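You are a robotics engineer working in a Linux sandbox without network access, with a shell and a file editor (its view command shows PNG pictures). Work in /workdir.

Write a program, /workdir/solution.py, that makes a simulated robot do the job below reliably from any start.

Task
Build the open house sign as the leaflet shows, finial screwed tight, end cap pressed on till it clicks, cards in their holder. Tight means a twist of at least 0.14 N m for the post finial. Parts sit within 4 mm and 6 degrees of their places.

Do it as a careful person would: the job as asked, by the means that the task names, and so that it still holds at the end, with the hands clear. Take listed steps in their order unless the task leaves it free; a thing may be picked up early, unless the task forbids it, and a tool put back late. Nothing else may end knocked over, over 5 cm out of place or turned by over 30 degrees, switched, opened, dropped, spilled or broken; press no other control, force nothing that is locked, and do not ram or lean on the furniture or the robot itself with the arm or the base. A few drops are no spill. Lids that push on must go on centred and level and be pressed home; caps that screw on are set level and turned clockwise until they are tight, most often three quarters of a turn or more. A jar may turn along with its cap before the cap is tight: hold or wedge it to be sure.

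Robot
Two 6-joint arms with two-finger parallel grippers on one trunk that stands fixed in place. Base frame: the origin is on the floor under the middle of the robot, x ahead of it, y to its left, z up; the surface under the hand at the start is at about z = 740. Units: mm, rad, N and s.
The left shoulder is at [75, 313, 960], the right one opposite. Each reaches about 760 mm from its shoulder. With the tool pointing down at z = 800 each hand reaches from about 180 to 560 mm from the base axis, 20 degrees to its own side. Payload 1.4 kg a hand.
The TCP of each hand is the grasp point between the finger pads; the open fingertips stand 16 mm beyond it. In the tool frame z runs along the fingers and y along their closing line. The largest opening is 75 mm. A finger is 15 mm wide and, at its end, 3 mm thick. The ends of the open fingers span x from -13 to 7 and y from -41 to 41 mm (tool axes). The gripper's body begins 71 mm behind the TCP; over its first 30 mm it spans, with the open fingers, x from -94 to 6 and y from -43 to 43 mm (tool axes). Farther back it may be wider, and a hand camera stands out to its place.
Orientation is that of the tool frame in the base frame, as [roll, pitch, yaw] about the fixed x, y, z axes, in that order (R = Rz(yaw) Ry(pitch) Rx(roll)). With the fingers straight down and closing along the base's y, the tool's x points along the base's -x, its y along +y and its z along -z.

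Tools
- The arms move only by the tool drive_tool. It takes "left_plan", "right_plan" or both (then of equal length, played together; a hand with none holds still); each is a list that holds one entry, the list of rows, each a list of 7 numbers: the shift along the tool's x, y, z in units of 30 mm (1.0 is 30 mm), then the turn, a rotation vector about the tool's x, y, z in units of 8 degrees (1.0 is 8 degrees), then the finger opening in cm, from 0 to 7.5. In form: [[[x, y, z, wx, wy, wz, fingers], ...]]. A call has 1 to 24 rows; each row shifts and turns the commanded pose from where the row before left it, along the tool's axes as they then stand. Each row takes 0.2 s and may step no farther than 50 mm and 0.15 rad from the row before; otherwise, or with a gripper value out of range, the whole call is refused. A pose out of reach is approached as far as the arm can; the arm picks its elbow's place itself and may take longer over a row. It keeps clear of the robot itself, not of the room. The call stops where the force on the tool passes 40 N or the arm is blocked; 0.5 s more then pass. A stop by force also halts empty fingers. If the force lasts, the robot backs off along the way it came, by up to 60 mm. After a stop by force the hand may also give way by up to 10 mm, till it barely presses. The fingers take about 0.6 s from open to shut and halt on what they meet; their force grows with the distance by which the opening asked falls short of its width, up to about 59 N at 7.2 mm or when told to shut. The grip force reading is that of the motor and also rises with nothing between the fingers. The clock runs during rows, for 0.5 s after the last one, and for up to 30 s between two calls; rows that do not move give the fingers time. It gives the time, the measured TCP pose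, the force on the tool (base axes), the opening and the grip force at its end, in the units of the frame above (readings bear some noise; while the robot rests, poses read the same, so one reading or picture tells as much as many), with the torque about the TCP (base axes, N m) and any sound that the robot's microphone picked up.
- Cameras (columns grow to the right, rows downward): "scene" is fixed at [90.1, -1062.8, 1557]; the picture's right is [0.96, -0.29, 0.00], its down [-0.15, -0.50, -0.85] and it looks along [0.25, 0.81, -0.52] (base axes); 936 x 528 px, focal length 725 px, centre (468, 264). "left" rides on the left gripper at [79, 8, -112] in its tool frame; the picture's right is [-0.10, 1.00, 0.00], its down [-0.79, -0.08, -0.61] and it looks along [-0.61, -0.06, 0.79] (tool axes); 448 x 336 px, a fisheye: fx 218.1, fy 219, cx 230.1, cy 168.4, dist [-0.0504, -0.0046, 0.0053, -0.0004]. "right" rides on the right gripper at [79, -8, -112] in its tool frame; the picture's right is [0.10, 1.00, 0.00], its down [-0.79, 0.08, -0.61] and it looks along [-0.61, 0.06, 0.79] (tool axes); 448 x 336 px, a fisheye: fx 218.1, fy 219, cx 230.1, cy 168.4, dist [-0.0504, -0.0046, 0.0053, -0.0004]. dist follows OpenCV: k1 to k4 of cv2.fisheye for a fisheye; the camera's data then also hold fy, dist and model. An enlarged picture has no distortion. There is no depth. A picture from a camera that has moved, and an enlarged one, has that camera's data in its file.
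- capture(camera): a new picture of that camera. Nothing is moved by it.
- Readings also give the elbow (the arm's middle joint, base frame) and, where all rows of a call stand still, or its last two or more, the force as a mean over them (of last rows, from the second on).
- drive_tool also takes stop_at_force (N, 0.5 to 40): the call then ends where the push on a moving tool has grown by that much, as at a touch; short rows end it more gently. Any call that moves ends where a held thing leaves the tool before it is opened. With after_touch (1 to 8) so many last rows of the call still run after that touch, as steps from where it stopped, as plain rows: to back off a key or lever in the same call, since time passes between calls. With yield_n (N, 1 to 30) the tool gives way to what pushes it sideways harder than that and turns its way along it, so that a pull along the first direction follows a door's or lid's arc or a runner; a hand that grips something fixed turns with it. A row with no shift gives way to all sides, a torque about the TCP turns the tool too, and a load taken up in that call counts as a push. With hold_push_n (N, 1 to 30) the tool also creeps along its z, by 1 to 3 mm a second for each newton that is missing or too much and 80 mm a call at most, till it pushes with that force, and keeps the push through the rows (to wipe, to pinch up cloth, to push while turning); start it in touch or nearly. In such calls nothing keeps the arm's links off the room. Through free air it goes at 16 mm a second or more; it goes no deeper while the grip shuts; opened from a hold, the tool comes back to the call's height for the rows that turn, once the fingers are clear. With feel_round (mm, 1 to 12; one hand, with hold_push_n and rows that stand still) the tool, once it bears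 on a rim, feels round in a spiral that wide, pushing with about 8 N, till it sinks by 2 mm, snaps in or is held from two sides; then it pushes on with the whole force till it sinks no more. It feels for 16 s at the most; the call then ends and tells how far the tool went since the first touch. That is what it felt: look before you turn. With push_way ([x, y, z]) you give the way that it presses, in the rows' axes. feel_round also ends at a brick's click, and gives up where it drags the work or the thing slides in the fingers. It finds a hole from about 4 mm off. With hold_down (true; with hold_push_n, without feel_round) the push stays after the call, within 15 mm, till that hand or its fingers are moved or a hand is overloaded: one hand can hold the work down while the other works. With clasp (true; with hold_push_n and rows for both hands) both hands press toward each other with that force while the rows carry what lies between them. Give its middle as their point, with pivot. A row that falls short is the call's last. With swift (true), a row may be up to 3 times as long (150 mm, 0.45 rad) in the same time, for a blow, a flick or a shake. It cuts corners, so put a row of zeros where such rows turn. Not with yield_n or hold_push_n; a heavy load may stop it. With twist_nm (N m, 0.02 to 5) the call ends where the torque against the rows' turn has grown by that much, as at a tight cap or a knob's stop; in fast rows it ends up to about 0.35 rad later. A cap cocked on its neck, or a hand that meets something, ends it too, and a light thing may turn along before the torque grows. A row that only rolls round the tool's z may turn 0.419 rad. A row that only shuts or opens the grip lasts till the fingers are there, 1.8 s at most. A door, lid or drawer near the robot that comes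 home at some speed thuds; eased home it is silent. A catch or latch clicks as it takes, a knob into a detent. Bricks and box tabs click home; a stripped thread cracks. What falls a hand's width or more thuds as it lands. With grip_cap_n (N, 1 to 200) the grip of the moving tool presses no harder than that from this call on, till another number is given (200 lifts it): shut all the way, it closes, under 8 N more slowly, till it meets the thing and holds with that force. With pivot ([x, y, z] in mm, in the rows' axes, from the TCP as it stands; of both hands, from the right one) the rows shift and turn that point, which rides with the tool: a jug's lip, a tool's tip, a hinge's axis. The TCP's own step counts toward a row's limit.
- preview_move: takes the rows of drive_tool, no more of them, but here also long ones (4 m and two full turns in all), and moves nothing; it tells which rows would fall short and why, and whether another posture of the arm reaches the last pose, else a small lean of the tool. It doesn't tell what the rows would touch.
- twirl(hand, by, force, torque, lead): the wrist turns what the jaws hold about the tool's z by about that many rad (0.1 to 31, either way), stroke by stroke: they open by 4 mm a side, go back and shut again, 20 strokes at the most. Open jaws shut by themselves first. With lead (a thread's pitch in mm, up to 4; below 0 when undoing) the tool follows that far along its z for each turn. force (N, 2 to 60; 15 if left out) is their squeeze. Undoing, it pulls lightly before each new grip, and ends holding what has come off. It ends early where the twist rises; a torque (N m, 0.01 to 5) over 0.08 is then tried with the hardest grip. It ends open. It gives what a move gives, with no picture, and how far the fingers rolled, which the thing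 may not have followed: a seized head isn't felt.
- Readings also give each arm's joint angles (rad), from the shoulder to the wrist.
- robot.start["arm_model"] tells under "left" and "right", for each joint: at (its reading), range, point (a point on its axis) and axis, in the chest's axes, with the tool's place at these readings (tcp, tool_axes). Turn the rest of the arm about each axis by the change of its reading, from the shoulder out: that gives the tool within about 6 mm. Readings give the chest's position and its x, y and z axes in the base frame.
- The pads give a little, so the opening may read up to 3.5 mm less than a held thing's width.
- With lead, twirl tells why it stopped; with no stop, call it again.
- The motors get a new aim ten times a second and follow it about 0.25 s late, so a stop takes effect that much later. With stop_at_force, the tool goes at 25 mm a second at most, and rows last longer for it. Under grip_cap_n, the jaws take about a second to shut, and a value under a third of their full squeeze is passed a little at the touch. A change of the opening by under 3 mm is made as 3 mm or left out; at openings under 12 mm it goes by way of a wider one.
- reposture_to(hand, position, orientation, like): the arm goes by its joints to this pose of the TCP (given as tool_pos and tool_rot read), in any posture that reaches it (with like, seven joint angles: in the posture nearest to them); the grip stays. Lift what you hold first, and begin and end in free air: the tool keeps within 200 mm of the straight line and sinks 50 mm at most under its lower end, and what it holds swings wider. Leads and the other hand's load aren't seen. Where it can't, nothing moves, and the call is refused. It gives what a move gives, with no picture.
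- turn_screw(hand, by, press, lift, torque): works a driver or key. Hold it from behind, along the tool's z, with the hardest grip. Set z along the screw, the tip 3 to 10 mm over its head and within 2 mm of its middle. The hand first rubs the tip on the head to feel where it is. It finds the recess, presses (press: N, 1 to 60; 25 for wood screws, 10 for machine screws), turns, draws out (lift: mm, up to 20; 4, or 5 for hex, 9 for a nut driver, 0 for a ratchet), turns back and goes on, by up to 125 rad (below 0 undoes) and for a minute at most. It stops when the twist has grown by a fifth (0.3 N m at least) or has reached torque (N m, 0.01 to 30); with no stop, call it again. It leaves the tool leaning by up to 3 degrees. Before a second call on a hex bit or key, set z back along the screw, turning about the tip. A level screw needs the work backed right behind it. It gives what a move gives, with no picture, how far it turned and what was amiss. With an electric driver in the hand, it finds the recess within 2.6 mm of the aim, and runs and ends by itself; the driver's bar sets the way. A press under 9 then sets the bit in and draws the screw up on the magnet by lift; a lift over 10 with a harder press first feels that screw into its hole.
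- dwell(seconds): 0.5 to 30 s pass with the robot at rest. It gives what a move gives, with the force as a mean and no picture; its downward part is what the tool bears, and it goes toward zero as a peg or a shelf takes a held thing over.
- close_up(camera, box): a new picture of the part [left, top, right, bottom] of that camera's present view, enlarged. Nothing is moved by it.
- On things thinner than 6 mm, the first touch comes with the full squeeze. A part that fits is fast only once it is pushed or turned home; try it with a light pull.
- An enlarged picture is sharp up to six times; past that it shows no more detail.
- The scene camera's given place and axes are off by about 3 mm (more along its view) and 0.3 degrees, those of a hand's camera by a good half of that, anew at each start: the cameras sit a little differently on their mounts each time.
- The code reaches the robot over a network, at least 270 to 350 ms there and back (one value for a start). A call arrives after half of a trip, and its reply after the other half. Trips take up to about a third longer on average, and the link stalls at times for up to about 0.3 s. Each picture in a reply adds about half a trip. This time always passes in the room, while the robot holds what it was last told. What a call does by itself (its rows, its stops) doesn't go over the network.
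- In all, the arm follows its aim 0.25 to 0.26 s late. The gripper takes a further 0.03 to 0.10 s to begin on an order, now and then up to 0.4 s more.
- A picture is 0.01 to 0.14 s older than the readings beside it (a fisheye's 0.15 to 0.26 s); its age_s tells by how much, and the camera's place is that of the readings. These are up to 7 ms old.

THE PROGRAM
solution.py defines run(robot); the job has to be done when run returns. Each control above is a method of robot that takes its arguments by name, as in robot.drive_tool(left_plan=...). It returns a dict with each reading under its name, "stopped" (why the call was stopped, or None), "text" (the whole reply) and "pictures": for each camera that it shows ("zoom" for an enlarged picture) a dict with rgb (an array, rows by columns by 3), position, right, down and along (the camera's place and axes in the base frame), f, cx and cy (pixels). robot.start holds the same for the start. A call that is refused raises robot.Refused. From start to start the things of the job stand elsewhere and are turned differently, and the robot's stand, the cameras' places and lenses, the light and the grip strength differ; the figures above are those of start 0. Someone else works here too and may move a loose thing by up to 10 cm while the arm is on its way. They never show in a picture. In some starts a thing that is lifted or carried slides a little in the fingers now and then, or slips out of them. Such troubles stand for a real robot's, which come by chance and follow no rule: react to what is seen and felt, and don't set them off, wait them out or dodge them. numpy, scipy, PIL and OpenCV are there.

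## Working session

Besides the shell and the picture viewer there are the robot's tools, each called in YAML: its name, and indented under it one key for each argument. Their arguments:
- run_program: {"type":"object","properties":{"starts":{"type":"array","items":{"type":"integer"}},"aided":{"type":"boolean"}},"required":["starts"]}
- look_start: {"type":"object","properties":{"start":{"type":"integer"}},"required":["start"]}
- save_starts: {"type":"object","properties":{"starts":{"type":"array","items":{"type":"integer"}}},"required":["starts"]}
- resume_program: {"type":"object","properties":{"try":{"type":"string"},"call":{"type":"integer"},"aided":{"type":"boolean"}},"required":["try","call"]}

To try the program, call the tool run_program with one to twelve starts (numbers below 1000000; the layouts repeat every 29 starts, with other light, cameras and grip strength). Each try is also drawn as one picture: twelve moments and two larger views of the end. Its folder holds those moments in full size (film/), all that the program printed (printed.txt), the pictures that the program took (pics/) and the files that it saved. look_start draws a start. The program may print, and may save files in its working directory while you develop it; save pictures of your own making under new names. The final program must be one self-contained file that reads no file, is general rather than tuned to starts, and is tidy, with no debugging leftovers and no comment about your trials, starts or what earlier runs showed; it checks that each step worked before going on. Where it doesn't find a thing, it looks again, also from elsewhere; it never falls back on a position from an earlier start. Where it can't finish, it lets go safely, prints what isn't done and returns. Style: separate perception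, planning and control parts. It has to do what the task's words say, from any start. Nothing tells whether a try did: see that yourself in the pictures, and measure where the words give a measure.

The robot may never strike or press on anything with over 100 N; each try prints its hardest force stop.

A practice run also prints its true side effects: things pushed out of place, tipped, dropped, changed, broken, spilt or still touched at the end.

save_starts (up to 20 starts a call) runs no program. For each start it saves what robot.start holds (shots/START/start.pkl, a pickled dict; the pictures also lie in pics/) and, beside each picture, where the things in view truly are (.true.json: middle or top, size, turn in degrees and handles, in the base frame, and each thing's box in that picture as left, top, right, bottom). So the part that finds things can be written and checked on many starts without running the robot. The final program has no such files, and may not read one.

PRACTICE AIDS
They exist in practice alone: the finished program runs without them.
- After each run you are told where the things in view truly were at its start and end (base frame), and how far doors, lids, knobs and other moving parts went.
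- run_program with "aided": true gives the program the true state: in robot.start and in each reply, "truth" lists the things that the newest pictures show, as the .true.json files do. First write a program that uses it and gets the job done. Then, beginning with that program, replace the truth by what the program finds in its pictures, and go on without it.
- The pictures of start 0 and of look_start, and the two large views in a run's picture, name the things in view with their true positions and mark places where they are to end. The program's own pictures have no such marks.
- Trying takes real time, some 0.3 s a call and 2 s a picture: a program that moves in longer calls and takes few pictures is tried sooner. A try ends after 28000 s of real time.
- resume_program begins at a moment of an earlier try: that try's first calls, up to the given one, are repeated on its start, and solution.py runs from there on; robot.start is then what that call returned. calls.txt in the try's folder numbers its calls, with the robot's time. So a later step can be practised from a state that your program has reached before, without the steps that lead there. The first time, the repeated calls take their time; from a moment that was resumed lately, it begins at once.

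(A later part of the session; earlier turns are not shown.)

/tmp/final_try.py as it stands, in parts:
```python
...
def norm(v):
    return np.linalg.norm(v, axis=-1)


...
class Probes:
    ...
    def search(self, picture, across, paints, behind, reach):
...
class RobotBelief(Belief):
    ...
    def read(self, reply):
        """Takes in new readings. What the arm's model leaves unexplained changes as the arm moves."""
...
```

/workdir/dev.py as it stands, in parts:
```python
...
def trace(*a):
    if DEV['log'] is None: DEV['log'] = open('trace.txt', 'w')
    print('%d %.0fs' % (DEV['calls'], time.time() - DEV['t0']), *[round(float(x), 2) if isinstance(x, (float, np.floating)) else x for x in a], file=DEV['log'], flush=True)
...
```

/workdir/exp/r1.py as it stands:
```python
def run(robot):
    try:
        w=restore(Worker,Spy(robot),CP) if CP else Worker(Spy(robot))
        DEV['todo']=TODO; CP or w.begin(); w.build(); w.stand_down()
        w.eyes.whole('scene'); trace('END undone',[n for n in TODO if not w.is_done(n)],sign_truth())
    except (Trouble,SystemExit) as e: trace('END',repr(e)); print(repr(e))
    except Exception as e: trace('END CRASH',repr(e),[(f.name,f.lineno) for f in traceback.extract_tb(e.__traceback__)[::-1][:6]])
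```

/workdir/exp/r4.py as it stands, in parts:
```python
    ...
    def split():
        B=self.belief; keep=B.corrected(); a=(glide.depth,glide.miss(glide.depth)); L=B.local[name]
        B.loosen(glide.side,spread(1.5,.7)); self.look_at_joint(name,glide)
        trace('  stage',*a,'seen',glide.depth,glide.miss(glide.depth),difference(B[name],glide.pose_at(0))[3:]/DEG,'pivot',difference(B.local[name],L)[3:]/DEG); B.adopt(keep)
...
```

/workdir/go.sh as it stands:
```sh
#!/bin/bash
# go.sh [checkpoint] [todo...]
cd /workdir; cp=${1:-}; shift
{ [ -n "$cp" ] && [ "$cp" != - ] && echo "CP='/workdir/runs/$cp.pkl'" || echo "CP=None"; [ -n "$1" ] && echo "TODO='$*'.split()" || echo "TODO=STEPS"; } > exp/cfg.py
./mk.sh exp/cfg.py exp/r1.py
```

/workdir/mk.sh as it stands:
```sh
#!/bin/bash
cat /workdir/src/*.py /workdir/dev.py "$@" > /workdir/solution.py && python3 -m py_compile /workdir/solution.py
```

```bash
cd /workdir && sed -n 283,552p src/70_job.py
```

```text
        self.look_at_held(name, move.side)

    def set_down(self, name, side, move):
        def tool_at(depth):
            return shifted(move.part, -depth * Z) @ inv(self.belief.local[name])

        self.make_room(side, [tool_at(-LIFT), tool_at(0)])
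        self.travel(side, self.hands.joints_for(side, tool_at(-LIFT)))
        self.look_at_held(name, side, may_slide=False)
        glide = Glide(self.hands, side, side, tool_at)
        for depth in (-16, -9, -4):
            glide.steer_to(depth)
        glide.press_to(1, 1.5)
        glide.relax()
        lying = shifted(move.part, (self.belief[name] - move.part)[:3, 3] * (1, 1, 0))
        self.belief.put(name, lying, on_table(lying, 2, 3, 0.5))
        self.let_go(side)
        self.check_lying(name, side)

    def lay_down(self, side):
        name = self.belief.load(side)[0]
        move = self.routes(name).any_set_down(side, self.grasp_in(side))
        if not np.isfinite(move.cost):
            raise Trouble(f"the {name} can't be laid down")
        self.set_down(name, side, move)

    def shove(self, name, move):
        side, way = move.side, unit(move.step)
        start = shifted(move.tool, -RUN_UP * way)
        self.make_room(side, [start])
        self.travel(side, self.hands.joints_for(side, shifted(start, APPROACH * Z)))
        on_part = inv(self.belief[name]) @ start
        self.check_lying(name, side)
        self.hands.grip(side, 0)
        Glide(self.hands, side, side, lambda depth: shifted(self.belief[name] @ on_part, -depth * Z)).home_in(0, 2, tries=2)
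        self.hands.reach(side, shifted(self.belief[name] @ on_part, RUN_UP * way + move.step), step=4)
        self.hands.reach(side, shifted(self.belief[side], APPROACH * Z - RUN_UP * way))
        self.belief.put(name, move.part, on_table(move.part, 6, 12, 0.5))
        self.survey([name])

    def slide_base(self, goal):
        """Draws the base to a goal by its post; each pull adds what is seen to be left undone by the arm's bending."""
        belief, hands = self.belief, self.hands
        move = plan_slide(belief.arms, belief.poses(), goal, self.built)
        if not np.isfinite(move.cost) or in_way_of_base(belief.poses(), goal, self.built):
            raise Trouble("the base can't be slid")
        side = move.side
        self.park(OTHER[side])
        self.hold_post(move)
        asked, hold = belief["base"], belief.relative(side, "base")[0]
        for count in range(10):
            asked, before, hand = nudged(asked, (0.8 if count else 1) * difference(goal, belief["base"])), asked, belief[side]
            track = np.array([between(before, asked, k / 8) for k in range(1, 9)])
            hands.drive({side: hands.joints_for(side, track @ hold) + hands.droop[side]}, pace=0.12)
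            belief.local["base"] = nudged(belief["base"], difference(belief[side] @ inv(hold), hand @ inv(hold)) * (1, 1, 0, 0, 0, 0.7))
            belief.loosen("base", on_table(belief["base"], 4, 3))
            self.allow_play()
            self.check_sign(self.eyes.close("scene", belief["base"][:3, 3], 150))
            trace("slide", difference(goal, belief["base"])[[0, 1, 5]] / (1, 1, DEG), difference(goal, belief[side] @ inv(hold)) / (1, 1, 1, DEG, DEG, DEG), hands.reply[f"{side}_contact_force"], hands.reply[f"{side}_torque"], belief.gap[side], off_truth("base", belief["base"]))
            if alike(goal, belief["base"], 4 + count / 2, 1 + count / 4):
                break
        hands.relax(side)
        self.let_go(side)
        belief.loosen("base", on_table(belief["base"], 2, 1))
        self.survey([])

    def sidestep(self, name, move):
        if self.base_home is None:
            self.base_home = self.belief["base"]
        self.slide_base(move.part)

    def slide_back(self, name):
        self.slide_base(self.base_home)
        if not alike(self.base_home, self.belief[name], 15, 6):
            raise Trouble("the base isn't back in its place")
        self.base_home = None
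        self.review()

    # ---- placing

    def watch(self, side, spots, tools, way):
        """Brings the other hand's camera to see spots from across this hand's line of sight."""
        belief, other, arm = self.belief, OTHER[side], self.belief.arms[side]
        if belief.load(other):
            return
        sweep = [body for q in arm.solve(np.array(tools))[0] for body in arm.bodies(q, belief.gap[side] + OPEN_TO_LEAVE)]
        own = unit(belief[f"{side} camera"][:3, 3] - spots.mean(0))
        blind = unit(own - way * (own @ way))
        options = viewpoints(belief, other, spots, self.obstacles(other), self.obstacles(other) + sweep,
                             lambda ways: -1.5 * (ways @ blind) ** 2 - (ways @ own) ** 2 + 2 * np.minimum(ways[:, 2], 0.55))
        self.hands.opening[other] = WIDEST
        any(self.go_if_free(other, q) for q in options[:4])

    def views_of(self, spot, side, radius=60):
        views = [view for camera in (side, OTHER[side]) for view in (self.eyes.whole(camera), *self.eyes.close(camera, spot, radius))]
        if self.eyes.in_sight("scene", spot + 25 * circle(8)) > 0.4:
            views += self.eyes.close("scene", spot, radius + 20)
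        return views

    def look_at_joint(self, name, glide, pressing=False):
        self.belief.loosen(glide.side, pressing * spread(1.5, 0.6))
        views = self.views_of(glide.point, glide.side)
        self.check_sign(views)
        self.check_held(name, glide.side, views)
        trace("seen", glide.depth, glide.miss(glide.depth), difference(self.belief[name], glide.pose_at(0) @ glide.askew)[3:] / DEG)

    def look_under_load(self, name, glide):
        """How deep a part is seen to be, and how far beside its way, while the arm bends under a push."""
        unbent = self.belief.local[glide.side]
        self.allow_play()
        self.look_at_joint(name, glide, pressing=True)
        self.allow_play()
        seen = glide.depth, glide.aside
        self.belief.local[glide.side] = unbent
        self.belief.loosen(glide.side, spread(0.5, 0.15))
        return seen

    def free_corners(self, name, glide):
        """The corners of a part's nose with which there is room to lead."""
        if PARTS[name].corner is None:
            return []
        belief, side, options = self.belief, glide.side, glide.corners()
        tools = np.array([glide.leaning(corner) for corner in options]) @ inv(belief.local[name])
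        costs = sweep_costs(belief.arms[side], Space(self.obstacles(side)), belief.gap[side],
                            [(glide.pose_at(depth) @ tools, 0) for depth in (-STANDOFF, 3)], slack=2.0)
        return list(itertools.compress(options, np.isfinite(costs)))

    def enter(self, name, glide, mouth):
        """Gets a part's nose into the mouth that lies at the given depth, and gives the hold that it had just before."""
        part, leads = PARTS[name], [] if mouth else self.free_corners(name, glide)
        enough, leads = mouth + part.bite, [*leads[:2], None, *leads[2:]]
        for attempt, corner in zip(range(8), itertools.cycle(leads)):
            if not mouth:
                glide.line_up(-STANDOFF, pose() if corner is None else glide.leaning(corner))
            glide.steer_to(mouth - 11)
            glide.steer_to(mouth - 8)
            self.look_at_joint(name, glide)
            hold = glide.hold
            glide.steer_to(mouth - 5)
            glide.home_in(mouth - 2.5, 0.6 if corner is None else 1.2)
            if corner is None:
                glide.press_to(mouth + 3, 1)
            else:
                glide.edge_in(corner, min(10, part.travel + 2))
            if glide.depth < enough + 3:
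                glide.asked = glide.depth - 2
                glide.press_to(min(glide.depth + 3, part.travel + 1), 2.5 + attempt / 5, 1 + attempt / 8)
            depth, aside = self.look_under_load(name, glide)
            centred = name == "holder" and aside < 1  # in its shallow seat, this tells more than its depth
            if depth > enough - 1.3 * centred and aside < 4.5:
                trace("ENTERED", name, attempt)
                return hold
            glide.back_to(mouth - STANDOFF)
        raise Trouble(f"the {name} doesn't go in")

    def push_home(self, name, glide, goal):
        """Pushes a part as deep as the goal; harder, and with a wiggle, only where it sticks.

        An aim far ahead of a stuck part cocks it, so each new push starts from a little behind it. One
        that stays stuck well down in an upright way is left to its weight.
        """
        efforts, level, reached = [(2.5, 0), (3.5, 1), (4.5, 1.5), (5, 2), (6, 1.5), (6, 2.5), (7.5, 2)], 0, glide.depth
        while level < len(efforts):
            before, reached = reached, glide.press_to(min(reached + 12, goal + 1), *efforts[level])
            if not glide.asked - 2 < reached < goal - 1:
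                reached = self.look_under_load(name, glide)[0]
                stuck = reached < before + 3
                if reached > goal - 1.2 - level / 6 or stuck and level and glide.way[2] < -0.9 and reached > 16:
                    return glide.relax()
                glide.asked, level = reached - 5, level + int(stuck)
        raise Trouble(f"the {name} doesn't go home")

    def slide_home(self, name, glide, goal):
        """Slides a part that has no stop to the goal, from either side."""
        if glide.depth < goal - 14:
            self.push_home(name, glide, goal - 9)
        for count in range(7):
            miss = goal - self.look_under_load(name, glide)[0]
            if abs(miss) < 0.7 + 0.1 * count:
                break
            glide.press_to(glide.asked + 0.8 * miss, 0, count // 4)
        glide.relax()

    def on_way_in(self, name, depth):
        part = PARTS[name]
        return self.belief[part.host] @ shifted(part.seat, (depth - part.travel) * part.way + part.lift * Z)

    def place(self, name, side, move):
        part, belief = PARTS[name], self.belief
        belief.reframe(name, belief[name] @ inv(move.part) @ belief[part.host] @ part.seat)
        way, goal = belief[part.host][:3, :3] @ part.way, part.travel - part.spare
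        tools = [self.on_way_in(name, depth) @ inv(belief.local[name]) for depth in (-STANDOFF, goal / 2, goal)]
        tools.append(tools[-1] @ pose(-APPROACH * Z))
        self.make_room(side, tools)
        self.travel(side, self.hands.joints_for(side, tools[0]))
        mouth = apply(belief[part.host] @ part.seat, part.noses[0]) - way * (part.travel + 4)
        self.watch(side, mouth + 12 * circle(5) @ rot(swing(Z, way)).T, tools, way)
        checkpoint(self, name + " lined up")
        glide = Glide(self.hands, side, name, functools.partial(self.on_way_in, name), part.noses[0])
        self.look_at_joint(name, glide)
        if not np.isfinite(self.routes(name).places(side, self.grasp_in(side), slack=3.5)[0].cost):
            raise Trouble(f"the {name} has turned too far in the hand")
        for glide.nose in np.array(part.noses, float):
            mouth = norm(glide.nose - part.noses[0])
            for station in (mouth / 2.5, mouth - STANDOFF) if mouth else ():
                self.push_home(name, glide, station)
            hold = self.enter(name, glide, mouth)
        self.seat(name, glide, hold, 0.73 * goal)

    def seat(self, name, glide, hold, safe_depth=-np.inf):
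        """Brings a part that has entered home in a given hold, lets go of it and looks whether it stays.

        If it sticks, it is kept in the hand unless it is past the safe depth.
        """
        def leave():
            trace("released at", *np.divide(self.off_seat(name), (1, 1, DEG)))
            snapped = name == "cap" and self.hands.clicked
            short = 0 if part.spare or snapped else part.travel - glide.depth
            self.belief.put(name, shifted(part.seat, -short * part.way), PLAY[name] if snapped else spread(2, 1), part.host)

        part, bring = PARTS[name], {"panel": self.slide_home, "cap": self.press_on, "finial": self.set_on}
        glide.entry = hold
        try:
            bring.get(name, self.push_home)(name, glide, part.travel - part.spare)
        except Trouble:
            if glide.depth > safe_depth:
                leave()
            raise
        leave()
        self.let_go(glide.side)
        self.check_marks(name, self.inspect([name], (None, glide.side, OTHER[glide.side])))

    def inspect(self, names, resting_hands=(*SIDES, "left")):
        """Looks for parts on the sign, from one viewpoint after another, and gives the last views.

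        What isn't seen there has to be sought, unless it carries other parts.
        """
        self.allow_play()
        for side in resting_hands:
            middles = np.array([apply(self.belief[name], PARTS[name].shape.middle) for name in names])
            if side:
                self.watch(side, (middles[:, None] + 20 * (circle(5) + Z)).reshape(-1, 3), [self.belief[side]], Z)
            views = self.views_of(middles.mean(0), "left", np.clip(max(PARTS[name].shape.radius for name in names), 60, 110))
            self.check_sign(views)
            for name in names:
                if name != "finial" and self.off_seat(name)[0] > 5:
                    self.eyes.consider(views, name, PARTS[name].seat)
            slides = {name: np.abs(PARTS[name].way @ PARTS[name].seat[:3, :3]) * PARTS[name].travel / 12 for name in names}
            names = [name for name in names if not self.eyes.follow(views, [name], [PLAY[name], spread(4 + slides[name], 3)])]
            trace("SIGN", {name: f"{self.off_seat(name)[0]:.1f}/{self.off_seat(name)[1]:.1f}" for name in slides}, sign_truth())
            if not names:
                break
        for name in names[::-1]:
            if name not in self.belief.parent.values():
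                self.belief.hang(name, None)
                raise Trouble(f"the {name} isn't seen on the sign")
        return views

    def review(self, *more):
        """Looks at the parts that may have shifted, and at more; at all of them if something was heard to fall."""
        wanted, self.hands.thudded = STEPS if self.hands.thudded else SHIFTING + more, False
        for group in NEIGHBOURS:
            if names := [name for name in group if name in self.built and name in wanted]:
                self.inspect(names)

    def reseat(self, name):
        """Takes hold again of a part that is off its seat."""
        belief = self.belief
        self.reseats[name] += 1
        move = plan_regrasp(name, {side: arm for side, arm in belief.arms.items() if not belief.load(side)}, belief.poses())
```

```bash
cd /workdir && cat src/60_hands.py
```

```text
# ======================================================================================
# Control: moving the arms
# ======================================================================================

class Trouble(Exception):
    """A step did not go as it should; the text says how."""


class Hands:
    """Drives the soft arms by joint angles, making up for their friction and droop from the readings."""

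    FRICTION = np.array([0.8, 3.2, 1.5, 6.5, 6.5, 7.5]) / 1000  # how far each joint trails its aim

    def __init__(self, robot, belief):
        self.robot, self.belief, self.reply = robot, belief, robot.start
        self.drawn = {side: Kinematics(side, robot.start) for side in SIDES}
        self.aim, self.opening = dict(belief.q), dict.fromkeys(SIDES, WIDEST)
        self.droop = {side: np.zeros(6) for side in SIDES}
        self.clicked = False  # something has been heard to click home, and not to come off since
        self.thudded = False  # something has been heard to fall

    def call(self, control, **arguments):
        try:
            self.reply = control(**arguments)
        except self.robot.Refused as refusal:
            raise Trouble(f"a move was refused: {refusal}") from None
        heard = " ".join(re.findall("heard: .*", self.reply["text"]))
        for sound in re.findall("click|snap|pop", heard):
            self.clicked = sound != "pop"
        self.thudded |= "thud" in heard
        self.belief.read(self.reply)

    def renew_aim(self, side):
        """Commands the present pose outright, so that the aim from which rows count is known."""
        self.aim[side] = self.within_limits(side, self.belief.q[side] + self.droop[side])
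        tool = self.drawn[side].tool(self.aim[side])
        self.call(self.robot.reposture_to, hand=side, position=tool[:3, 3].tolist(),
                  orientation=Rotation.from_matrix(tool[:3, :3]).as_euler("xyz").tolist(),
                  like=list(map(float, self.reply[f"{side}_joint angles"])))

    def within_limits(self, side, q):
        return np.clip(q, self.drawn[side].low + (0.01, 0.01, -0.05, 0.01, 0.01, 0.01), self.drawn[side].high - 0.01)

    def drive(self, aims, pace=1.0, **options):
        """Leads each named hand through its joint aims, in rows of at most pace times the longest allowed.

        A move with a twist stop may end early; the reason is then given back.
        """
        tracks = {side: np.vstack([self.aim[side], self.within_limits(side, np.array(q))]) for side, q in aims.items()}
        knots = np.arange(len(next(iter(tracks.values()))), dtype=float)

        def rows_at(side, times):
            tools = self.drawn[side].tool(np.stack([np.interp(times, knots, q) for q in tracks[side].T], 1))
            steps = inv(tools[:-1]) @ tools[1:]
            return np.c_[steps[:, :3, 3] / 30, rotvec(steps[:, :3, :3]) / (8 * DEG),
                         np.full(len(steps), self.opening[side] / 10)]

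        fine = np.linspace(0, knots[-1], 8 * len(knots) - 7)
        sizes = np.max([np.maximum(norm(rows[:, :3]) / 1.45, norm(rows[:, 3:6]) / 0.95)
                        for rows in (rows_at(side, fine) for side in tracks)], 0)
        counts = np.maximum(np.ceil(8 * sizes.reshape(-1, 8).max(1) / pace), 1)
        times = np.concatenate([[0], *(k + np.arange(1, count + 1) / count for k, count in enumerate(counts))])
        for first in range(0, len(times) - 1, 24):
            plans = {f"{side}_plan": [rows_at(side, times[first:first + 25]).tolist()] for side in tracks}
            self.call(self.robot.drive_tool, **plans, **options)
            if why := self.reply["stopped"]:
                for side in tracks:
                    self.renew_aim(side)
                if "twist_nm" in options and "passed its limit" not in why:
                    return why
                raise Trouble(f"a move was stopped: {why}")
        self.aim.update({side: track[-1] for side, track in tracks.items()})
        return ""

    def joints_for(self, side, tools):
        q, room = self.belief.arms[side].solve(tools @ inv(self.belief.local[side]))
        if np.min(room) < -0.12:
            raise Trouble(f"the {side} hand can't reach that far")
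        return q

    def lead(self, side, step):
        """How far the aim must lie beyond the joints while they make a step."""
        return self.droop[side] + np.clip(step, -self.FRICTION, self.FRICTION)

    def go(self, side, waypoints, pace=1.0, learning=0.4):
        """Goes through joint waypoints in free air, and learns the droop from where it arrives."""
        aims = waypoints + self.lead(side, np.diff([self.belief.q[side], *waypoints], axis=0))
        self.drive({side: [*aims, aims[-1]]}, pace)
        if self.lags(side) and norm(self.reply[f"{side}_contact_force"]) < 12:
            self.renew_aim(side)
            self.drive({side: [aims[-1]] * 2}, 0.3)
        self.check_free(side)
        self.droop[side] = np.clip(self.droop[side] + learning * (waypoints[-1] - self.belief.q[side]), -0.03, 0.03)

    def leeway(self, side):
        """How far a hand may trail its aim in free air; an outstretched arm sags and trails most."""
        stretch = norm((self.belief[side][:3, 3] - self.drawn[side].origin)[:2])
        return np.interp(stretch, (480, 600), (11, 19))

    def lags(self, side):
        droop = np.clip(self.aim[side] - self.belief.q[side], np.minimum(self.droop[side], 0), np.maximum(self.droop[side], 0))
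        lag = difference(*self.drawn[side].tool([self.aim[side] - droop, self.belief.q[side]]))
        lag[2] -= np.clip(lag[2], 0, 6)
        if norm(lag[:3]) > 7 or norm(lag[3:]) > 3 * DEG: trace("LAG", lag / (1, 1, 1, DEG, DEG, DEG), self.belief.q[side], self.reply[f"{side}_contact_force"])
        return norm(lag[:3]) > self.leeway(side) or norm(lag[3:]) > 4 * DEG

    def check_free(self, side):
        """Gives way at once if something has held the hand back."""
        if self.lags(side):
            self.renew_aim(side)
            raise Trouble(f"the {side} hand met something")

    def relax(self, *sides):
        self.drive({side: np.linspace(self.aim[side], self.belief.q[side] + self.droop[side], 4)[1:] for side in sides})

    def reach(self, side, tool, step=12.0):
        """Goes straight to a true tool pose."""
        start = self.belief[side]
        count = int(norm(difference(tool, start) * (1, 1, 1, 150, 150, 150)) / step) + 1
        self.go(side, self.joints_for(side, np.array([between(start, tool, k / count) for k in range(1, count + 1)])))

    def bends(self, side, point):
        """How far the aims must lie beyond the joints for each newton (along x, y and z) pressed with at a point."""
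        return (self.belief.arms[side].jacobian(self.belief.q[side], point)[:3] / Kinematics.STIFFNESS).T

    def grip(self, side, opening, force=200):
        self.opening[side] = float(np.clip(opening, 0, WIDEST))
        self.drive({side: [self.aim[side]] * 3}, grip_cap_n=force)
        return self.belief.gap[side]


class Glide:
    """Leads a hand, or the part in it, along a straight way, on which pose_at gives its pose for each depth.

    While the joints keep turning the same way their lag stays the same, so that one of its points,
    the nose, can be steered finely by small shifts of the aim.
    """

    CATCH = 2.5  # a leading corner is set about this deep into the mouth

    def __init__(self, hands, side, name, pose_at, nose=(0, 0, 0)):
        self.hands, self.belief, self.side, self.name, self.pose_at = hands, hands.belief, side, name, pose_at
        self.nose, self.askew, self.bias, self.steps = np.array(nose, float), pose(), np.zeros(6), 0
        self.part, self.asked = PARTS.get(name), self.depth
        self.entry = None  # the hand's pose on the part, from before the part was caught in its seat

    @property
    def way(self):
        return (self.pose_at(1) - self.pose_at(0))[:3, 3]

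    @property
    def point(self):
        return apply(self.belief[self.name], self.nose)

    def miss(self, depth):
        return self.point - apply(self.pose_at(depth) @ self.askew, self.nose)

    @property
    def depth(self):
        return self.miss(0) @ self.way

    @property
    def aside(self):
        return norm(self.miss(self.depth))

    @property
    def hold(self):
        """The hand's pose on the part. What the seat bends is not followed, for the bending would then grow and grow."""
        hold, along = self.belief.relative(self.side, self.name)[0], self.way @ self.pose_at(0)[:3, :3]
        return hold if self.entry is None else shifted(self.entry, along * (along @ (hold - self.entry)[:3, 3]))

    def joints(self, depth, askew):
        wanted = self.pose_at(depth) @ askew
        wanted = shifted(turned(wanted, self.bias[3:], apply(wanted, self.nose)), self.bias[:3])
        return self.hands.joints_for(self.side, wanted @ self.hold)

    def aims(self, depths):
        ahead = np.where(np.diff([self.asked, *depths]) < 0, -10, 10)
        here, there = (np.array([self.joints(depth, self.askew) for depth in each]) for each in (depths, depths + ahead))
        self.asked = depths[-1]
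        return here + self.hands.lead(self.side, there - here)

    def stations(self, depth, step):
        return np.linspace(self.asked, depth, int(abs(depth - self.asked) / step) + 3)[1:]

    def steer_to(self, depth):
        """Goes on through free air, and learns from where the nose arrives."""
        self.hands.drive({self.side: self.aims(self.stations(depth, 8))})
        self.hands.check_free(self.side)
        turn = difference(self.belief[self.name], self.pose_at(depth) @ self.askew)[3:]
        trace("steer", depth, self.miss(depth), turn / DEG)
        self.steps += 1
        self.bias -= max(0.7 - 0.1 * self.steps, 0.4) * np.r_[self.miss(depth), turn * (norm(turn) > 0.8 * DEG)]
        if norm(self.bias[:3]) > 1.35 * self.hands.leeway(self.side):
            self.relax()
            raise Trouble(f"something holds the {self.side} hand off its way")

    def home_in(self, depth, within, tries=4):
        for _ in range(tries):
            self.steer_to(depth)
            if self.aside < within:
                break

    def sideways(self, out, mm, newtons, twist=0.0):
        """A change of the aims that makes a nose slide over a face, by a distance and against a drag, and turn on it."""
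        jacobian = self.belief.arms[self.side].jacobian(self.belief.q[self.side], self.point)
        give, sink = self.compliance @ out, self.compliance @ self.way
        shift = mm * out + newtons * (give - sink * (give @ self.way) / (sink @ self.way))
        damping = np.diag([300, 300, 300, 0, 0, 0])  # keeps a nearly straight elbow from flapping
        return jacobian.T @ np.linalg.solve(jacobian @ jacobian.T + damping, np.r_[shift, twist * self.way])

    def push(self, newtons):
        return self.hands.bends(self.side, self.point) @ self.way * newtons

    @property
    def compliance(self):
        return self.belief.arms[self.side].compliance(self.belief.q[self.side], self.point)

    def press_to(self, depth, force=0.0, wiggle=0.0):
        """Goes on in touch and ends pushing with a force; a wiggle circles and twists about the way meanwhile."""
        aims = self.aims(np.r_[np.linspace(self.asked, depth, 15)[1:] if wiggle else self.stations(depth, 3), depth])
        count, out = len(aims), unit(np.cross(self.way, (1, 2, 3)))
        aims += np.minimum(np.arange(1, count + 1) / 3, 1)[:, None] * self.push(force)
        twist = 0 if self.part is None or self.part.round else 0.5 / norm(self.part.corner)
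        for k in range(1, count - 1) if wiggle else ():
            size = wiggle * min(k / (count - 6), 1)
            aims[k] += self.sideways(rot(self.way * k * 1.2) @ out, size, 0.3 * size, twist * np.sin(0.75 * (count - 1 - k)))
        self.hands.drive({self.side: aims})
        trace("press", depth, force, wiggle, "->", self.depth, self.miss(self.depth), difference(self.belief[self.name], self.pose_at(depth))[3:] / DEG, self.hands.reply[f"{self.side}_contact_force"])
        return self.depth

    def corners(self):
        """The corners of the nose, first those in which a shove also bears it down."""
        bearing, reach = np.linalg.solve(self.compliance, self.way) @ self.pose_at(0)[:3, :3], np.array(self.part.corner)
        return sorted(np.unique(corners(-reach, reach), axis=0), key=lambda corner: -self.inset(corner) @ bearing)

    def inset(self, corner):
        return np.sign(-corner if self.part.hollow else corner) * self.part.inset

    def leaning(self, corner):
        """The part's own motion by which a corner of its nose leads and points into the mouth."""
        slopes = np.clip(self.CATCH / np.maximum(2 * np.abs(corner) - self.part.inset, 1), 3.5 * DEG, 14 * DEG)
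        tilt = np.cross(np.sign(corner) * slopes, self.way @ self.pose_at(0)[:3, :3])
        return shifted(turned(pose(), tilt, self.nose + corner), -self.inset(corner))

    def line_up(self, depth, askew):
        self.asked, self.askew = depth, askew
        self.hands.go(self.side, [self.joints(depth, askew)], pace=0.3, learning=0)

    def edge_in(self, corner, depth):
        """Sets the leading corner in, slides it into the mouth's corner, rights the part there and goes on to a depth."""
        home, push = shifted(self.askew, self.inset(corner)), self.push(1)
        half = turned(pose(), rotvec(home[:3, :3]) / 2, self.nose + corner)
        shove = self.sideways(self.pose_at(0)[:3, :3] @ np.sign(self.inset(corner)), 2.3, 0.6)
        stages = ((1.5, self.askew, 0, 0, 3), (2.5, self.askew, 0, 0.7, 2), (2.5, home, 1, 0.9, 7), (5, half, 1, 1.5, 4),
                  (6, pose(), 0.5, 1.5, 4), (depth, pose(), 0, 2, 3))
        aims, last = [self.hands.aim[self.side]], self.joints(self.asked, self.askew)
        for self.asked, self.askew, aside, ahead, rows in stages:
            q = self.joints(self.asked, self.askew) + aside * shove
            aims += list(np.linspace(aims[-1], q + self.hands.lead(self.side, 3 * (q - last)) + ahead * push, rows + 1)[1:])
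            last = q
        self.hands.drive({self.side: aims[1:]})
        trace("edge", corner, "->", self.depth, self.miss(self.depth))

    def back_to(self, depth):
        self.relax()
        self.hands.drive({self.side: self.aims(self.stations(depth, 4))})

    def relax(self):
        self.asked = self.depth
        self.hands.relax(self.side)
```

```bash
cd /workdir && python3 - <<'E'
import glob,re,numpy as np
rows=[]
for f in sorted(glob.glob('runs/0[45]*/trace.txt')):
    if not re.search('04[89]|05',f.split('_')[0]): continue
    L=open(f).read().splitlines(); mv=''
    for i,l in enumerate(L):
        if ' MOVE ' in l: mv=l
        if ' gap ' in l and 'steer 0' in L[i-1]:
            m=np.array(re.search(r'\[(.*?)\]',L[i-1]).group(1).split(),float)
            rows.append((np.linalg.norm(m),f.split('/')[1],mv.split()[3:5],l.split()[2:],m))
a=np.array([r[0] for r in rows]); print(len(a),np.percentile(a,[50,90,99]))
for r in sorted(rows,key=lambda r:-r[0])[:12]: print(r)
E
```

```text
691 [0.92363413 1.67       3.48844089]
(np.float64(6.386305661335041), '049_start42', ['cards', 'take'], ['gap', '12.5', '13'], array([-3.87,  0.04, -5.08]))
(np.float64(5.747834374788474), '049_start54', ['peg', 'take'], ['gap', '14.7', '16.0'], array([-3.12,  1.26, -4.66]))
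(np.float64(4.979909637734403), '051_start38', ['holder', 'take'], ['gap', '0.0', '5.5'], array([ 2.59, -2.15,  3.67]))
(np.float64(4.85573887271546), '048_start16', ['holder', 'take'], ['gap', '4.5', '5.5'], array([2.34, 2.01, 3.75]))
(np.float64(4.455805202205321), '049_start41', ['arm', 'reseat'], ['gap', '15.2', '16'], array([-2.01,  0.46, -3.95]))
(np.float64(3.9001153829085617), '051_start34', ['cards', 'take'], ['gap', '12.4', '13'], array([-1.98,  0.03, -3.36]))
(np.float64(3.7653552289259506), '051_start57', ['cards', 'take'], ['gap', '12.5', '13'], array([3.27, 0.65, 1.75]))
(np.float64(3.457672627649992), '048_start67', ['rider', 'take'], ['gap', '4.3', '5'], array([-1.35,  0.29, -3.17]))
(np.float64(3.424631367023318), '049_start58', ['holder', 'take'], ['gap', '25.1', '26.0'], array([ 3.21, -0.76,  0.92]))
(np.float64(3.3767588009806087), '051_start30', ['panel', 'take'], ['gap', '23.9', '24.6'], array([1.46, 0.3 , 3.03]))
(np.float64(3.322619448567651), '048_start66', ['peg', 'take'], ['gap', '14.6', '16.0'], array([-0.93, -0.25, -3.18]))
(np.float64(3.2286374835214935), '048_start59', ['peg', 'take'], ['gap', '14.7', '16.0'], array([ 2.84, -1.48, -0.41]))
```

```bash
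cd /workdir && ./go.sh - && tail -9 solution.py | head -3 && cp -r src old/src_051b
```

```text
CP=None
TODO=STEPS
def run(robot):
```

run_program:
  starts: [96,125,154,74,103,80,93,86,77,76,78,84]
  aided: true

```text
start 96: the program ran to its end; ended at 2138 s after 1221 calls; force stops 0; side effects: none; picture: runs/052_start96/film.png
truly, at the start (base frame, mm): sign post middle [387.0, 138.0, 754.0], turned -96.0 degrees; sign arm middle [393.0, -191.0, 754.0], turned -81.0 degrees; brass locking peg middle [451.0, -114.0, 760.0], turned -161.0 degrees; hanging sign panel middle [616.0, 225.0, 806.0], turned -89.0 degrees; rider strip middle [573.0, 250.0, 764.0], turned -89.0 degrees; card holder middle [697.0, 48.0, 754.0], turned -122.0 degrees; sales card pack middle [468.0, 87.0, 765.0], turned 73.0 degrees; arm end cap middle [680.0, -139.0, 749.0], turned 170.0 degrees; post finial middle [476.0, -239.0, 755.0], turned -162.0 degrees; sign parts rack middle [574.0, 224.0, 749.0], turned -89.0 degrees; sign base middle [570.0, -25.0, 768.0], turned -90.0 degrees
truly, at the end (base frame, mm): sign post middle [590.0, 48.0, 858.0], turned -98.0 degrees; sign arm middle [578.0, -36.0, 908.0], turned 82.0 degrees; brass locking peg middle [593.0, 72.0, 919.0], turned 137.0 degrees; hanging sign panel middle [576.0, -51.0, 863.0], turned -97.0 degrees; rider strip middle [576.0, -54.0, 929.0], turned -98.0 degrees; card holder middle [697.0, 48.0, 754.0], turned -122.0 degrees; sales card pack middle [468.0, 87.0, 765.0], turned 73.0 degrees; arm end cap middle [561.0, -160.0, 903.0], turned -167.0 degrees; post finial middle [589.0, 47.0, 973.0], turned -122.0 degrees
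At the holder: no way is found to bring the holder to its place.
At the holder: no way is found to bring the holder to its place.
At the holder: no way is found to bring the holder to its place.
At the holder: no way is found to bring the holder to its place.
At the holder: no way is found to bring the holder to its place.
At the holder: no way is found to bring the holder to its place.
At the holder: no way is found to bring the holder to its place.

start 125: the program ran to its end; ended at 1957 s after 1099 calls; force stops 0; side effects: none; picture: runs/052_start125/film.png
truly, at the start (base frame, mm): sign post middle [387.0, 138.0, 754.0], turned -96.0 degrees; sign arm middle [393.0, -191.0, 754.0], turned -81.0 degrees; brass locking peg middle [451.0, -114.0, 760.0], turned -161.0 degrees; hanging sign panel middle [616.0, 225.0, 806.0], turned -89.0 degrees; rider strip middle [573.0, 250.0, 764.0], turned -89.0 degrees; card holder middle [697.0, 48.0, 754.0], turned -122.0 degrees; sales card pack middle [468.0, 87.0, 765.0], turned 73.0 degrees; arm end cap middle [680.0, -139.0, 749.0], turned 170.0 degrees; post finial middle [476.0, -239.0, 755.0], turned -162.0 degrees; sign base middle [570.0, -25.0, 768.0], turned -90.0 degrees; sign parts rack middle [574.0, 224.0, 749.0], turned -89.0 degrees
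truly, at the end (base frame, mm): sign post middle [590.0, 45.0, 858.0], turned -99.0 degrees; sign arm middle [575.0, -40.0, 908.0], turned 68.0 degrees; brass locking peg middle [593.0, 68.0, 919.0], turned 135.0 degrees; hanging sign panel middle [574.0, -52.0, 863.0], turned -100.0 degrees; rider strip middle [572.0, -56.0, 929.0], turned -99.0 degrees; card holder middle [697.0, 48.0, 754.0], turned -122.0 degrees; sales card pack middle [468.0, 87.0, 765.0], turned 73.0 degrees; arm end cap middle [554.0, -163.0, 904.0], turned -11.0 degrees; post finial middle [589.0, 44.0, 973.0], turned -55.0 degrees
At the finial: a move was stopped: stopped in row 16 (right hand): the held thing left the tool; the commanded pose is now the measured one.
At the holder: no way is found to bring the holder to its place.
At the holder: no way is found to bring the holder to its place.
At the holder: no way is found to bring the holder to its place.
At the holder: no way is found to bring the holder to its place.
At the holder: no way is found to bring the holder to its place.
At the holder: no way is found to bring the holder to its place.
At the holder: no way is found to bring the holder to its place.

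start 154: the program ran to its end; ended at 2455 s after 1475 calls; force stops 0; side effects: none; picture: runs/052_start154/film.png
truly, at the start (base frame, mm): sign post middle [387.0, 138.0, 754.0], turned -96.0 degrees; sign arm middle [393.0, -191.0, 754.0], turned -81.0 degrees; brass locking peg middle [451.0, -114.0, 760.0], turned -161.0 degrees; hanging sign panel middle [616.0, 225.0, 806.0], turned -89.0 degrees; rider strip middle [573.0, 250.0, 764.0], turned -89.0 degrees; card holder middle [697.0, 48.0, 754.0], turned -122.0 degrees; sales card pack middle [468.0, 87.0, 765.0], turned 73.0 degrees; arm end cap middle [680.0, -139.0, 749.0], turned 170.0 degrees; post finial middle [476.0, -239.0, 755.0], turned -162.0 degrees; sign parts rack middle [574.0, 224.0, 749.0], turned -89.0 degrees; sign base middle [570.0, -25.0, 768.0], turned -90.0 degrees
truly, at the end (base frame, mm): sign post middle [587.0, 46.0, 858.0], turned -100.0 degrees; sign arm middle [574.0, -40.0, 908.0], turned 77.0 degrees; brass locking peg middle [591.0, 68.0, 919.0], turned 126.0 degrees; hanging sign panel middle [571.0, -58.0, 863.0], turned -100.0 degrees; rider strip middle [571.0, -58.0, 929.0], turned -99.0 degrees; card holder middle [504.0, 182.0, 754.0], turned 113.0 degrees; sales card pack middle [468.0, 87.0, 765.0], turned 73.0 degrees; arm end cap middle [554.0, -163.0, 903.0], turned -10.0 degrees; post finial middle [587.0, 45.0, 973.0], turned -162.0 degrees
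At the finial: a move was stopped: stopped in row 7 (right hand): the held thing left the tool; the commanded pose is now the measured one.
At the finial: the right hand met something.
At the holder: a move was stopped: stopped in row 8 (left hand): the held thing left the tool; the commanded pose is now the measured one.
At the holder: the fingers shut to 37 mm on the holder.
At the holder: the fingers shut to 37 mm on the holder.
At the holder: the fingers shut to 37 mm on the holder.
At the holder: the fingers shut to 37 mm on the holder.
At the holder: the fingers shut to 37 mm on the holder.
At the holder: the fingers shut to 37 mm on the holder.

start 74: the program ran to its end; ended at 2811 s after 1653 calls; force stops 0; side effects: none; picture: runs/052_start74/film.png
truly, at the start (base frame, mm): sign post middle [382.0, 73.0, 754.0], turned -99.0 degrees; sign arm middle [322.0, -207.0, 754.0], turned -74.0 degrees; brass locking peg middle [435.0, 275.0, 760.0], turned -133.0 degrees; hanging sign panel middle [603.0, 224.0, 806.0], turned -88.0 degrees; rider strip middle [560.0, 248.0, 764.0], turned -88.0 degrees; card holder middle [712.0, -56.0, 754.0], turned 141.0 degrees; sales card pack middle [464.0, 137.0, 765.0], turned 98.0 degrees; arm end cap middle [563.0, -286.0, 749.0], turned 9.0 degrees; post finial middle [466.0, -344.0, 755.0], turned -70.0 degrees
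truly, at the end (base frame, mm): sign post middle [507.0, 9.0, 858.0], turned 84.0 degrees; sign arm middle [496.0, -75.0, 908.0], turned 97.0 degrees; brass locking peg middle [511.0, 33.0, 919.0], turned -21.0 degrees; hanging sign panel middle [494.0, -88.0, 863.0], turned -97.0 degrees; rider strip middle [494.0, -94.0, 929.0], turned -97.0 degrees; card holder middle [440.0, -8.0, 771.0], turned -96.0 degrees; sales card pack middle [440.0, -7.0, 786.0], turned 84.0 degrees; arm end cap middle [481.0, -199.0, 904.0], turned 170.0 degrees; post finial middle [508.0, 8.0, 973.0], turned 126.0 degrees
At the arm: the arm has turned too far in the hand.
At the rider: the rider doesn't go home.
At the holder: the holder isn't where it should lie.
At the holder: a move was stopped: stopped in row 6 (left hand): the held thing left the tool; the commanded pose is now the measured one.
At the holder: the right hand met something.
At the base: the sign isn't where it was.
At the base: the base isn't back in its place.
At the base: the base isn't back in its place.
At the base: the left hand can't reach that far.

start 103: the program ran to its end; ended at 2087 s after 1282 calls; force stops 0; side effects: none; picture: runs/052_start103/film.png
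truly, at the start (base frame, mm): sign post middle [382.0, 73.0, 754.0], turned -99.0 degrees; sign arm middle [322.0, -207.0, 754.0], turned -74.0 degrees; brass locking peg middle [435.0, 275.0, 760.0], turned -133.0 degrees; hanging sign panel middle [603.0, 224.0, 806.0], turned -88.0 degrees; rider strip middle [560.0, 248.0, 764.0], turned -88.0 degrees; card holder middle [712.0, -56.0, 754.0], turned 141.0 degrees; sales card pack middle [464.0, 137.0, 765.0], turned 98.0 degrees; arm end cap middle [563.0, -286.0, 749.0], turned 9.0 degrees; post finial middle [466.0, -343.0, 755.0], turned -69.0 degrees; sign parts rack middle [561.0, 222.0, 749.0], turned -88.0 degrees; sign base middle [520.0, -75.0, 768.0], turned -90.0 degrees
truly, at the end (base frame, mm): sign post middle [512.0, 13.0, 858.0], turned 86.0 degrees; sign arm middle [507.0, -73.0, 908.0], turned 86.0 degrees; brass locking peg middle [514.0, 36.0, 919.0], turned -153.0 degrees; hanging sign panel middle [506.0, -86.0, 863.0], turned -93.0 degrees; rider strip middle [506.0, -91.0, 929.0], turned -93.0 degrees; card holder middle [446.0, -7.0, 771.0], turned 86.0 degrees; sales card pack middle [446.0, -8.0, 786.0], turned 86.0 degrees; arm end cap middle [499.0, -198.0, 904.0], turned 171.0 degrees; post finial middle [512.0, 12.0, 973.0], turned 128.0 degrees
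At the arm: the arm isn't where it should lie.
At the base: the sign isn't where it was.
At the base: the base isn't back in its place.

start 80: the program ran to its end; ended at 2018 s after 1216 calls; force stops 0; side effects: none; picture: runs/052_start80/film.png
truly, at the start (base frame, mm): sign post middle [477.0, 88.0, 754.0], turned -130.0 degrees; sign arm middle [281.0, -163.0, 754.0], turned -146.0 degrees; brass locking peg middle [609.0, 44.0, 760.0], turned 34.0 degrees; hanging sign panel middle [709.0, -62.0, 806.0], turned -139.0 degrees; rider strip middle [701.0, -13.0, 764.0], turned -139.0 degrees; card holder middle [569.0, -272.0, 754.0], turned -129.0 degrees; sales card pack middle [536.0, 51.0, 765.0], turned -109.0 degrees; arm end cap middle [214.0, -135.0, 749.0], turned -48.0 degrees; post finial middle [340.0, -2.0, 755.0], turned 70.0 degrees; sign base middle [491.0, -173.0, 768.0], turned -135.0 degrees; sign parts rack middle [681.0, -30.0, 749.0], turned -139.0 degrees
truly, at the end (base frame, mm): sign post middle [511.0, -100.0, 858.0], turned -112.0 degrees; sign arm middle [478.0, -179.0, 908.0], turned 68.0 degrees; brass locking peg middle [520.0, -78.0, 919.0], turned 10.0 degrees; hanging sign panel middle [472.0, -193.0, 863.0], turned -112.0 degrees; rider strip middle [472.0, -196.0, 929.0], turned -113.0 degrees; card holder middle [442.0, -100.0, 771.0], turned -112.0 degrees; sales card pack middle [443.0, -100.0, 786.0], turned -112.0 degrees; arm end cap middle [430.0, -294.0, 903.0], turned 164.0 degrees; post finial middle [510.0, -102.0, 973.0], turned 115.0 degrees
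At the panel: a move was stopped: stopped in row 6 (right hand): the held thing left the tool; the commanded pose is now the measured one.

start 93: the program ran to its end; ended at 1738 s after 1064 calls; force stops 0; side effects: none; picture: runs/052_start93/film.png
truly, at the start (base frame, mm): sign post middle [310.0, 19.0, 754.0], turned -120.0 degrees; sign arm middle [352.0, -331.0, 754.0], turned -87.0 degrees; brass locking peg middle [610.0, -145.0, 760.0], turned 31.0 degrees; hanging sign panel middle [624.0, 126.0, 806.0], turned -75.0 degrees; rider strip middle [577.0, 140.0, 764.0], turned -75.0 degrees; card holder middle [515.0, -479.0, 754.0], turned -99.0 degrees; sales card pack middle [704.0, -115.0, 765.0], turned 145.0 degrees; arm end cap middle [510.0, -379.0, 749.0], turned -50.0 degrees; post finial middle [244.0, -293.0, 755.0], turned -132.0 degrees; sign base middle [470.0, -175.0, 768.0], turned -90.0 degrees; sign parts rack middle [584.0, 115.0, 749.0], turned -75.0 degrees; sign leaflet middle [719.0, -456.0, 873.0], turned -96.0 degrees
truly, at the end (base frame, mm): sign post middle [496.0, -91.0, 858.0], turned 90.0 degrees; sign arm middle [495.0, -176.0, 908.0], turned 96.0 degrees; brass locking peg middle [497.0, -67.0, 919.0], turned 157.0 degrees; hanging sign panel middle [494.0, -192.0, 863.0], turned -91.0 degrees; rider strip middle [494.0, -195.0, 929.0], turned -91.0 degrees; card holder middle [432.0, -114.0, 771.0], turned -90.0 degrees; sales card pack middle [433.0, -114.0, 786.0], turned -90.0 degrees; arm end cap middle [492.0, -301.0, 904.0], turned 163.0 degrees; post finial middle [497.0, -92.0, 973.0], turned 160.0 degrees
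truly, parts that move: back door lever turns from 0 (shut) to 40 (open) degrees: -0 at the start, -0 to -0 on the way, -0 at the end

start 86: the program ran to its end; ended at 1988 s after 1241 calls; force stops 0; side effects: none; picture: runs/052_start86/film.png
truly, at the start (base frame, mm): sign post middle [322.0, 52.0, 754.0], turned -69.0 degrees; sign arm middle [286.0, -236.0, 754.0], turned -75.0 degrees; brass locking peg middle [311.0, 280.0, 760.0], turned -112.0 degrees; hanging sign panel middle [499.0, 180.0, 806.0], turned -91.0 degrees; rider strip middle [457.0, 207.0, 764.0], turned -91.0 degrees; card holder middle [374.0, -465.0, 754.0], turned 0.0 degrees; sales card pack middle [564.0, 328.0, 765.0], turned 18.0 degrees; arm end cap middle [483.0, -305.0, 749.0], turned 142.0 degrees; post finial middle [391.0, -329.0, 755.0], turned -149.0 degrees; sign parts rack middle [457.0, 181.0, 749.0], turned -91.0 degrees; sign base middle [470.0, -75.0, 768.0], turned -90.0 degrees
truly, at the end (base frame, mm): sign post middle [495.0, 9.0, 858.0], turned -90.0 degrees; sign arm middle [494.0, -77.0, 908.0], turned 92.0 degrees; brass locking peg middle [495.0, 33.0, 919.0], turned 100.0 degrees; hanging sign panel middle [493.0, -93.0, 863.0], turned -91.0 degrees; rider strip middle [494.0, -95.0, 929.0], turned -91.0 degrees; card holder middle [431.0, -16.0, 771.0], turned 90.0 degrees; sales card pack middle [431.0, -17.0, 786.0], turned -90.0 degrees; arm end cap middle [493.0, -202.0, 904.0], turned -1.0 degrees; post finial middle [495.0, 7.0, 974.0], turned 99.0 degrees
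At the rider: the right hand met something.
At the finial: a move was stopped: stopped in row 9 (right hand): the held thing left the tool; the commanded pose is now the measured one.
At the finial: a move was stopped: stopped in row 9 (right hand): the held thing left the tool; the commanded pose is now the measured one.

start 77: the program ran to its end; ended at 1893 s after 1136 calls; force stops 0; side effects: none; picture: runs/052_start77/film.png
truly, at the start (base frame, mm): sign post middle [361.0, 27.0, 754.0], turned -90.0 degrees; sign arm middle [378.0, -223.0, 754.0], turned -86.0 degrees; brass locking peg middle [625.0, 23.0, 760.0], turned 174.0 degrees; hanging sign panel middle [536.0, 116.0, 806.0], turned -94.0 degrees; rider strip middle [496.0, 144.0, 764.0], turned -94.0 degrees; card holder middle [545.0, -406.0, 754.0], turned -9.0 degrees; sales card pack middle [683.0, -59.0, 765.0], turned -50.0 degrees; arm end cap middle [599.0, -487.0, 749.0], turned 51.0 degrees; post finial middle [313.0, -276.0, 755.0], turned 157.0 degrees; sign base middle [520.0, -175.0, 768.0], turned -90.0 degrees; sign parts rack middle [494.0, 118.0, 749.0], turned -94.0 degrees
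truly, at the end (base frame, mm): sign post middle [521.0, -95.0, 858.0], turned -101.0 degrees; sign arm middle [504.0, -179.0, 908.0], turned 79.0 degrees; brass locking peg middle [526.0, -72.0, 919.0], turned 92.0 degrees; hanging sign panel middle [502.0, -194.0, 863.0], turned -102.0 degrees; rider strip middle [501.0, -194.0, 929.0], turned -101.0 degrees; card holder middle [454.0, -106.0, 771.0], turned 79.0 degrees; sales card pack middle [454.0, -106.0, 786.0], turned -101.0 degrees; arm end cap middle [479.0, -302.0, 904.0], turned -10.0 degrees; post finial middle [521.0, -96.0, 973.0], turned 99.0 degrees
truly, parts that move: back door lever turns from 0 (shut) to 40 (open) degrees: -0 at the start, -0 to -0 on the way, -0 at the end
At the arm: the arm isn't where it should lie.
At the cards: a move was stopped: stopped in row 6 (left hand): the held thing left the tool; the commanded pose is now the measured one.
At the cards: a move was stopped: stopped in row 6 (left hand): the held thing left the tool; the commanded pose is now the measured one.

start 76: the program ran to its end; ended at 1687 s after 988 calls; force stops 0; side effects: none; picture: runs/052_start76/film.png
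truly, at the start (base frame, mm): sign post middle [393.0, -63.0, 754.0], turned -136.0 degrees; sign arm middle [234.0, -149.0, 754.0], turned -139.0 degrees; brass locking peg middle [417.0, 98.0, 760.0], turned -94.0 degrees; hanging sign panel middle [645.0, 20.0, 806.0], turned -168.0 degrees; rider strip middle [662.0, 66.0, 764.0], turned -168.0 degrees; card holder middle [264.0, -388.0, 754.0], turned -142.0 degrees; sales card pack middle [686.0, -103.0, 765.0], turned 36.0 degrees; arm end cap middle [254.0, -297.0, 749.0], turned 135.0 degrees; post finial middle [448.0, -322.0, 755.0], turned 1.0 degrees; sign base middle [421.0, -173.0, 768.0], turned -135.0 degrees; sign leaflet middle [447.0, -536.0, 873.0], turned -138.0 degrees; sign parts rack middle [636.0, 61.0, 749.0], turned -168.0 degrees
truly, at the end (base frame, mm): sign post middle [440.0, -109.0, 858.0], turned -115.0 degrees; sign arm middle [403.0, -186.0, 908.0], turned 68.0 degrees; brass locking peg middle [451.0, -88.0, 919.0], turned 156.0 degrees; hanging sign panel middle [397.0, -199.0, 863.0], turned -116.0 degrees; rider strip middle [396.0, -200.0, 929.0], turned -116.0 degrees; card holder middle [372.0, -104.0, 771.0], turned -115.0 degrees; sales card pack middle [373.0, -105.0, 786.0], turned 65.0 degrees; arm end cap middle [349.0, -299.0, 904.0], turned 158.0 degrees; post finial middle [440.0, -110.0, 973.0], turned 165.0 degrees; sign leaflet middle [447.0, -536.0, 873.0], turned -138.0 degrees

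start 78: the program ran to its end; ended at 1372 s after 878 calls; force stops 0; side effects: none; picture: runs/052_start78/film.png
truly, at the start (base frame, mm): sign post middle [304.0, 153.0, 754.0], turned -70.0 degrees; sign arm middle [294.0, -144.0, 754.0], turned -70.0 degrees; brass locking peg middle [291.0, 323.0, 760.0], turned 160.0 degrees; hanging sign panel middle [479.0, 304.0, 806.0], turned -91.0 degrees; rider strip middle [437.0, 330.0, 764.0], turned -91.0 degrees; card holder middle [476.0, -232.0, 754.0], turned -107.0 degrees; sales card pack middle [614.0, 243.0, 765.0], turned 109.0 degrees; arm end cap middle [414.0, -227.0, 749.0], turned -109.0 degrees; post finial middle [508.0, -340.0, 755.0], turned 93.0 degrees; sign parts rack middle [437.0, 304.0, 749.0], turned -91.0 degrees; sign base middle [470.0, 25.0, 768.0], turned -90.0 degrees
truly, at the end (base frame, mm): sign post middle [495.0, 109.0, 858.0], turned 90.0 degrees; sign arm middle [495.0, 24.0, 908.0], turned 90.0 degrees; brass locking peg middle [495.0, 134.0, 919.0], turned 30.0 degrees; hanging sign panel middle [495.0, 9.0, 863.0], turned -90.0 degrees; rider strip middle [495.0, 6.0, 929.0], turned -90.0 degrees; card holder middle [431.0, 85.0, 771.0], turned -90.0 degrees; sales card pack middle [432.0, 85.0, 786.0], turned 90.0 degrees; arm end cap middle [494.0, -101.0, 903.0], turned -5.0 degrees; post finial middle [495.0, 108.0, 973.0], turned -163.0 degrees; sign parts rack middle [437.0, 304.0, 749.0], turned -91.0 degrees

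start 84: the program ran to its end; ended at 1631 s after 976 calls; force stops 0; side effects: none; picture: runs/052_start84/film.png
truly, at the start (base frame, mm): sign post middle [291.0, 100.0, 754.0], turned -110.0 degrees; sign arm middle [312.0, -214.0, 754.0], turned -96.0 degrees; brass locking peg middle [637.0, 13.0, 760.0], turned -103.0 degrees; hanging sign panel middle [506.0, 190.0, 806.0], turned -107.0 degrees; rider strip middle [473.0, 227.0, 764.0], turned -107.0 degrees; card holder middle [251.0, -251.0, 754.0], turned 85.0 degrees; sales card pack middle [589.0, 109.0, 765.0], turned 105.0 degrees; arm end cap middle [602.0, -299.0, 749.0], turned 66.0 degrees; post finial middle [382.0, -290.0, 755.0], turned -114.0 degrees; sign base middle [470.0, -75.0, 768.0], turned -90.0 degrees; sign parts rack middle [466.0, 202.0, 749.0], turned -107.0 degrees
truly, at the end (base frame, mm): sign post middle [495.0, 9.0, 858.0], turned 90.0 degrees; sign arm middle [493.0, -77.0, 908.0], turned 90.0 degrees; brass locking peg middle [495.0, 32.0, 919.0], turned -57.0 degrees; hanging sign panel middle [493.0, -92.0, 863.0], turned -92.0 degrees; rider strip middle [493.0, -96.0, 929.0], turned -91.0 degrees; card holder middle [431.0, -15.0, 771.0], turned 90.0 degrees; sales card pack middle [431.0, -16.0, 786.0], turned 90.0 degrees; arm end cap middle [491.0, -202.0, 904.0], turned -1.0 degrees; post finial middle [495.0, 8.0, 973.0], turned -158.0 degrees
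```

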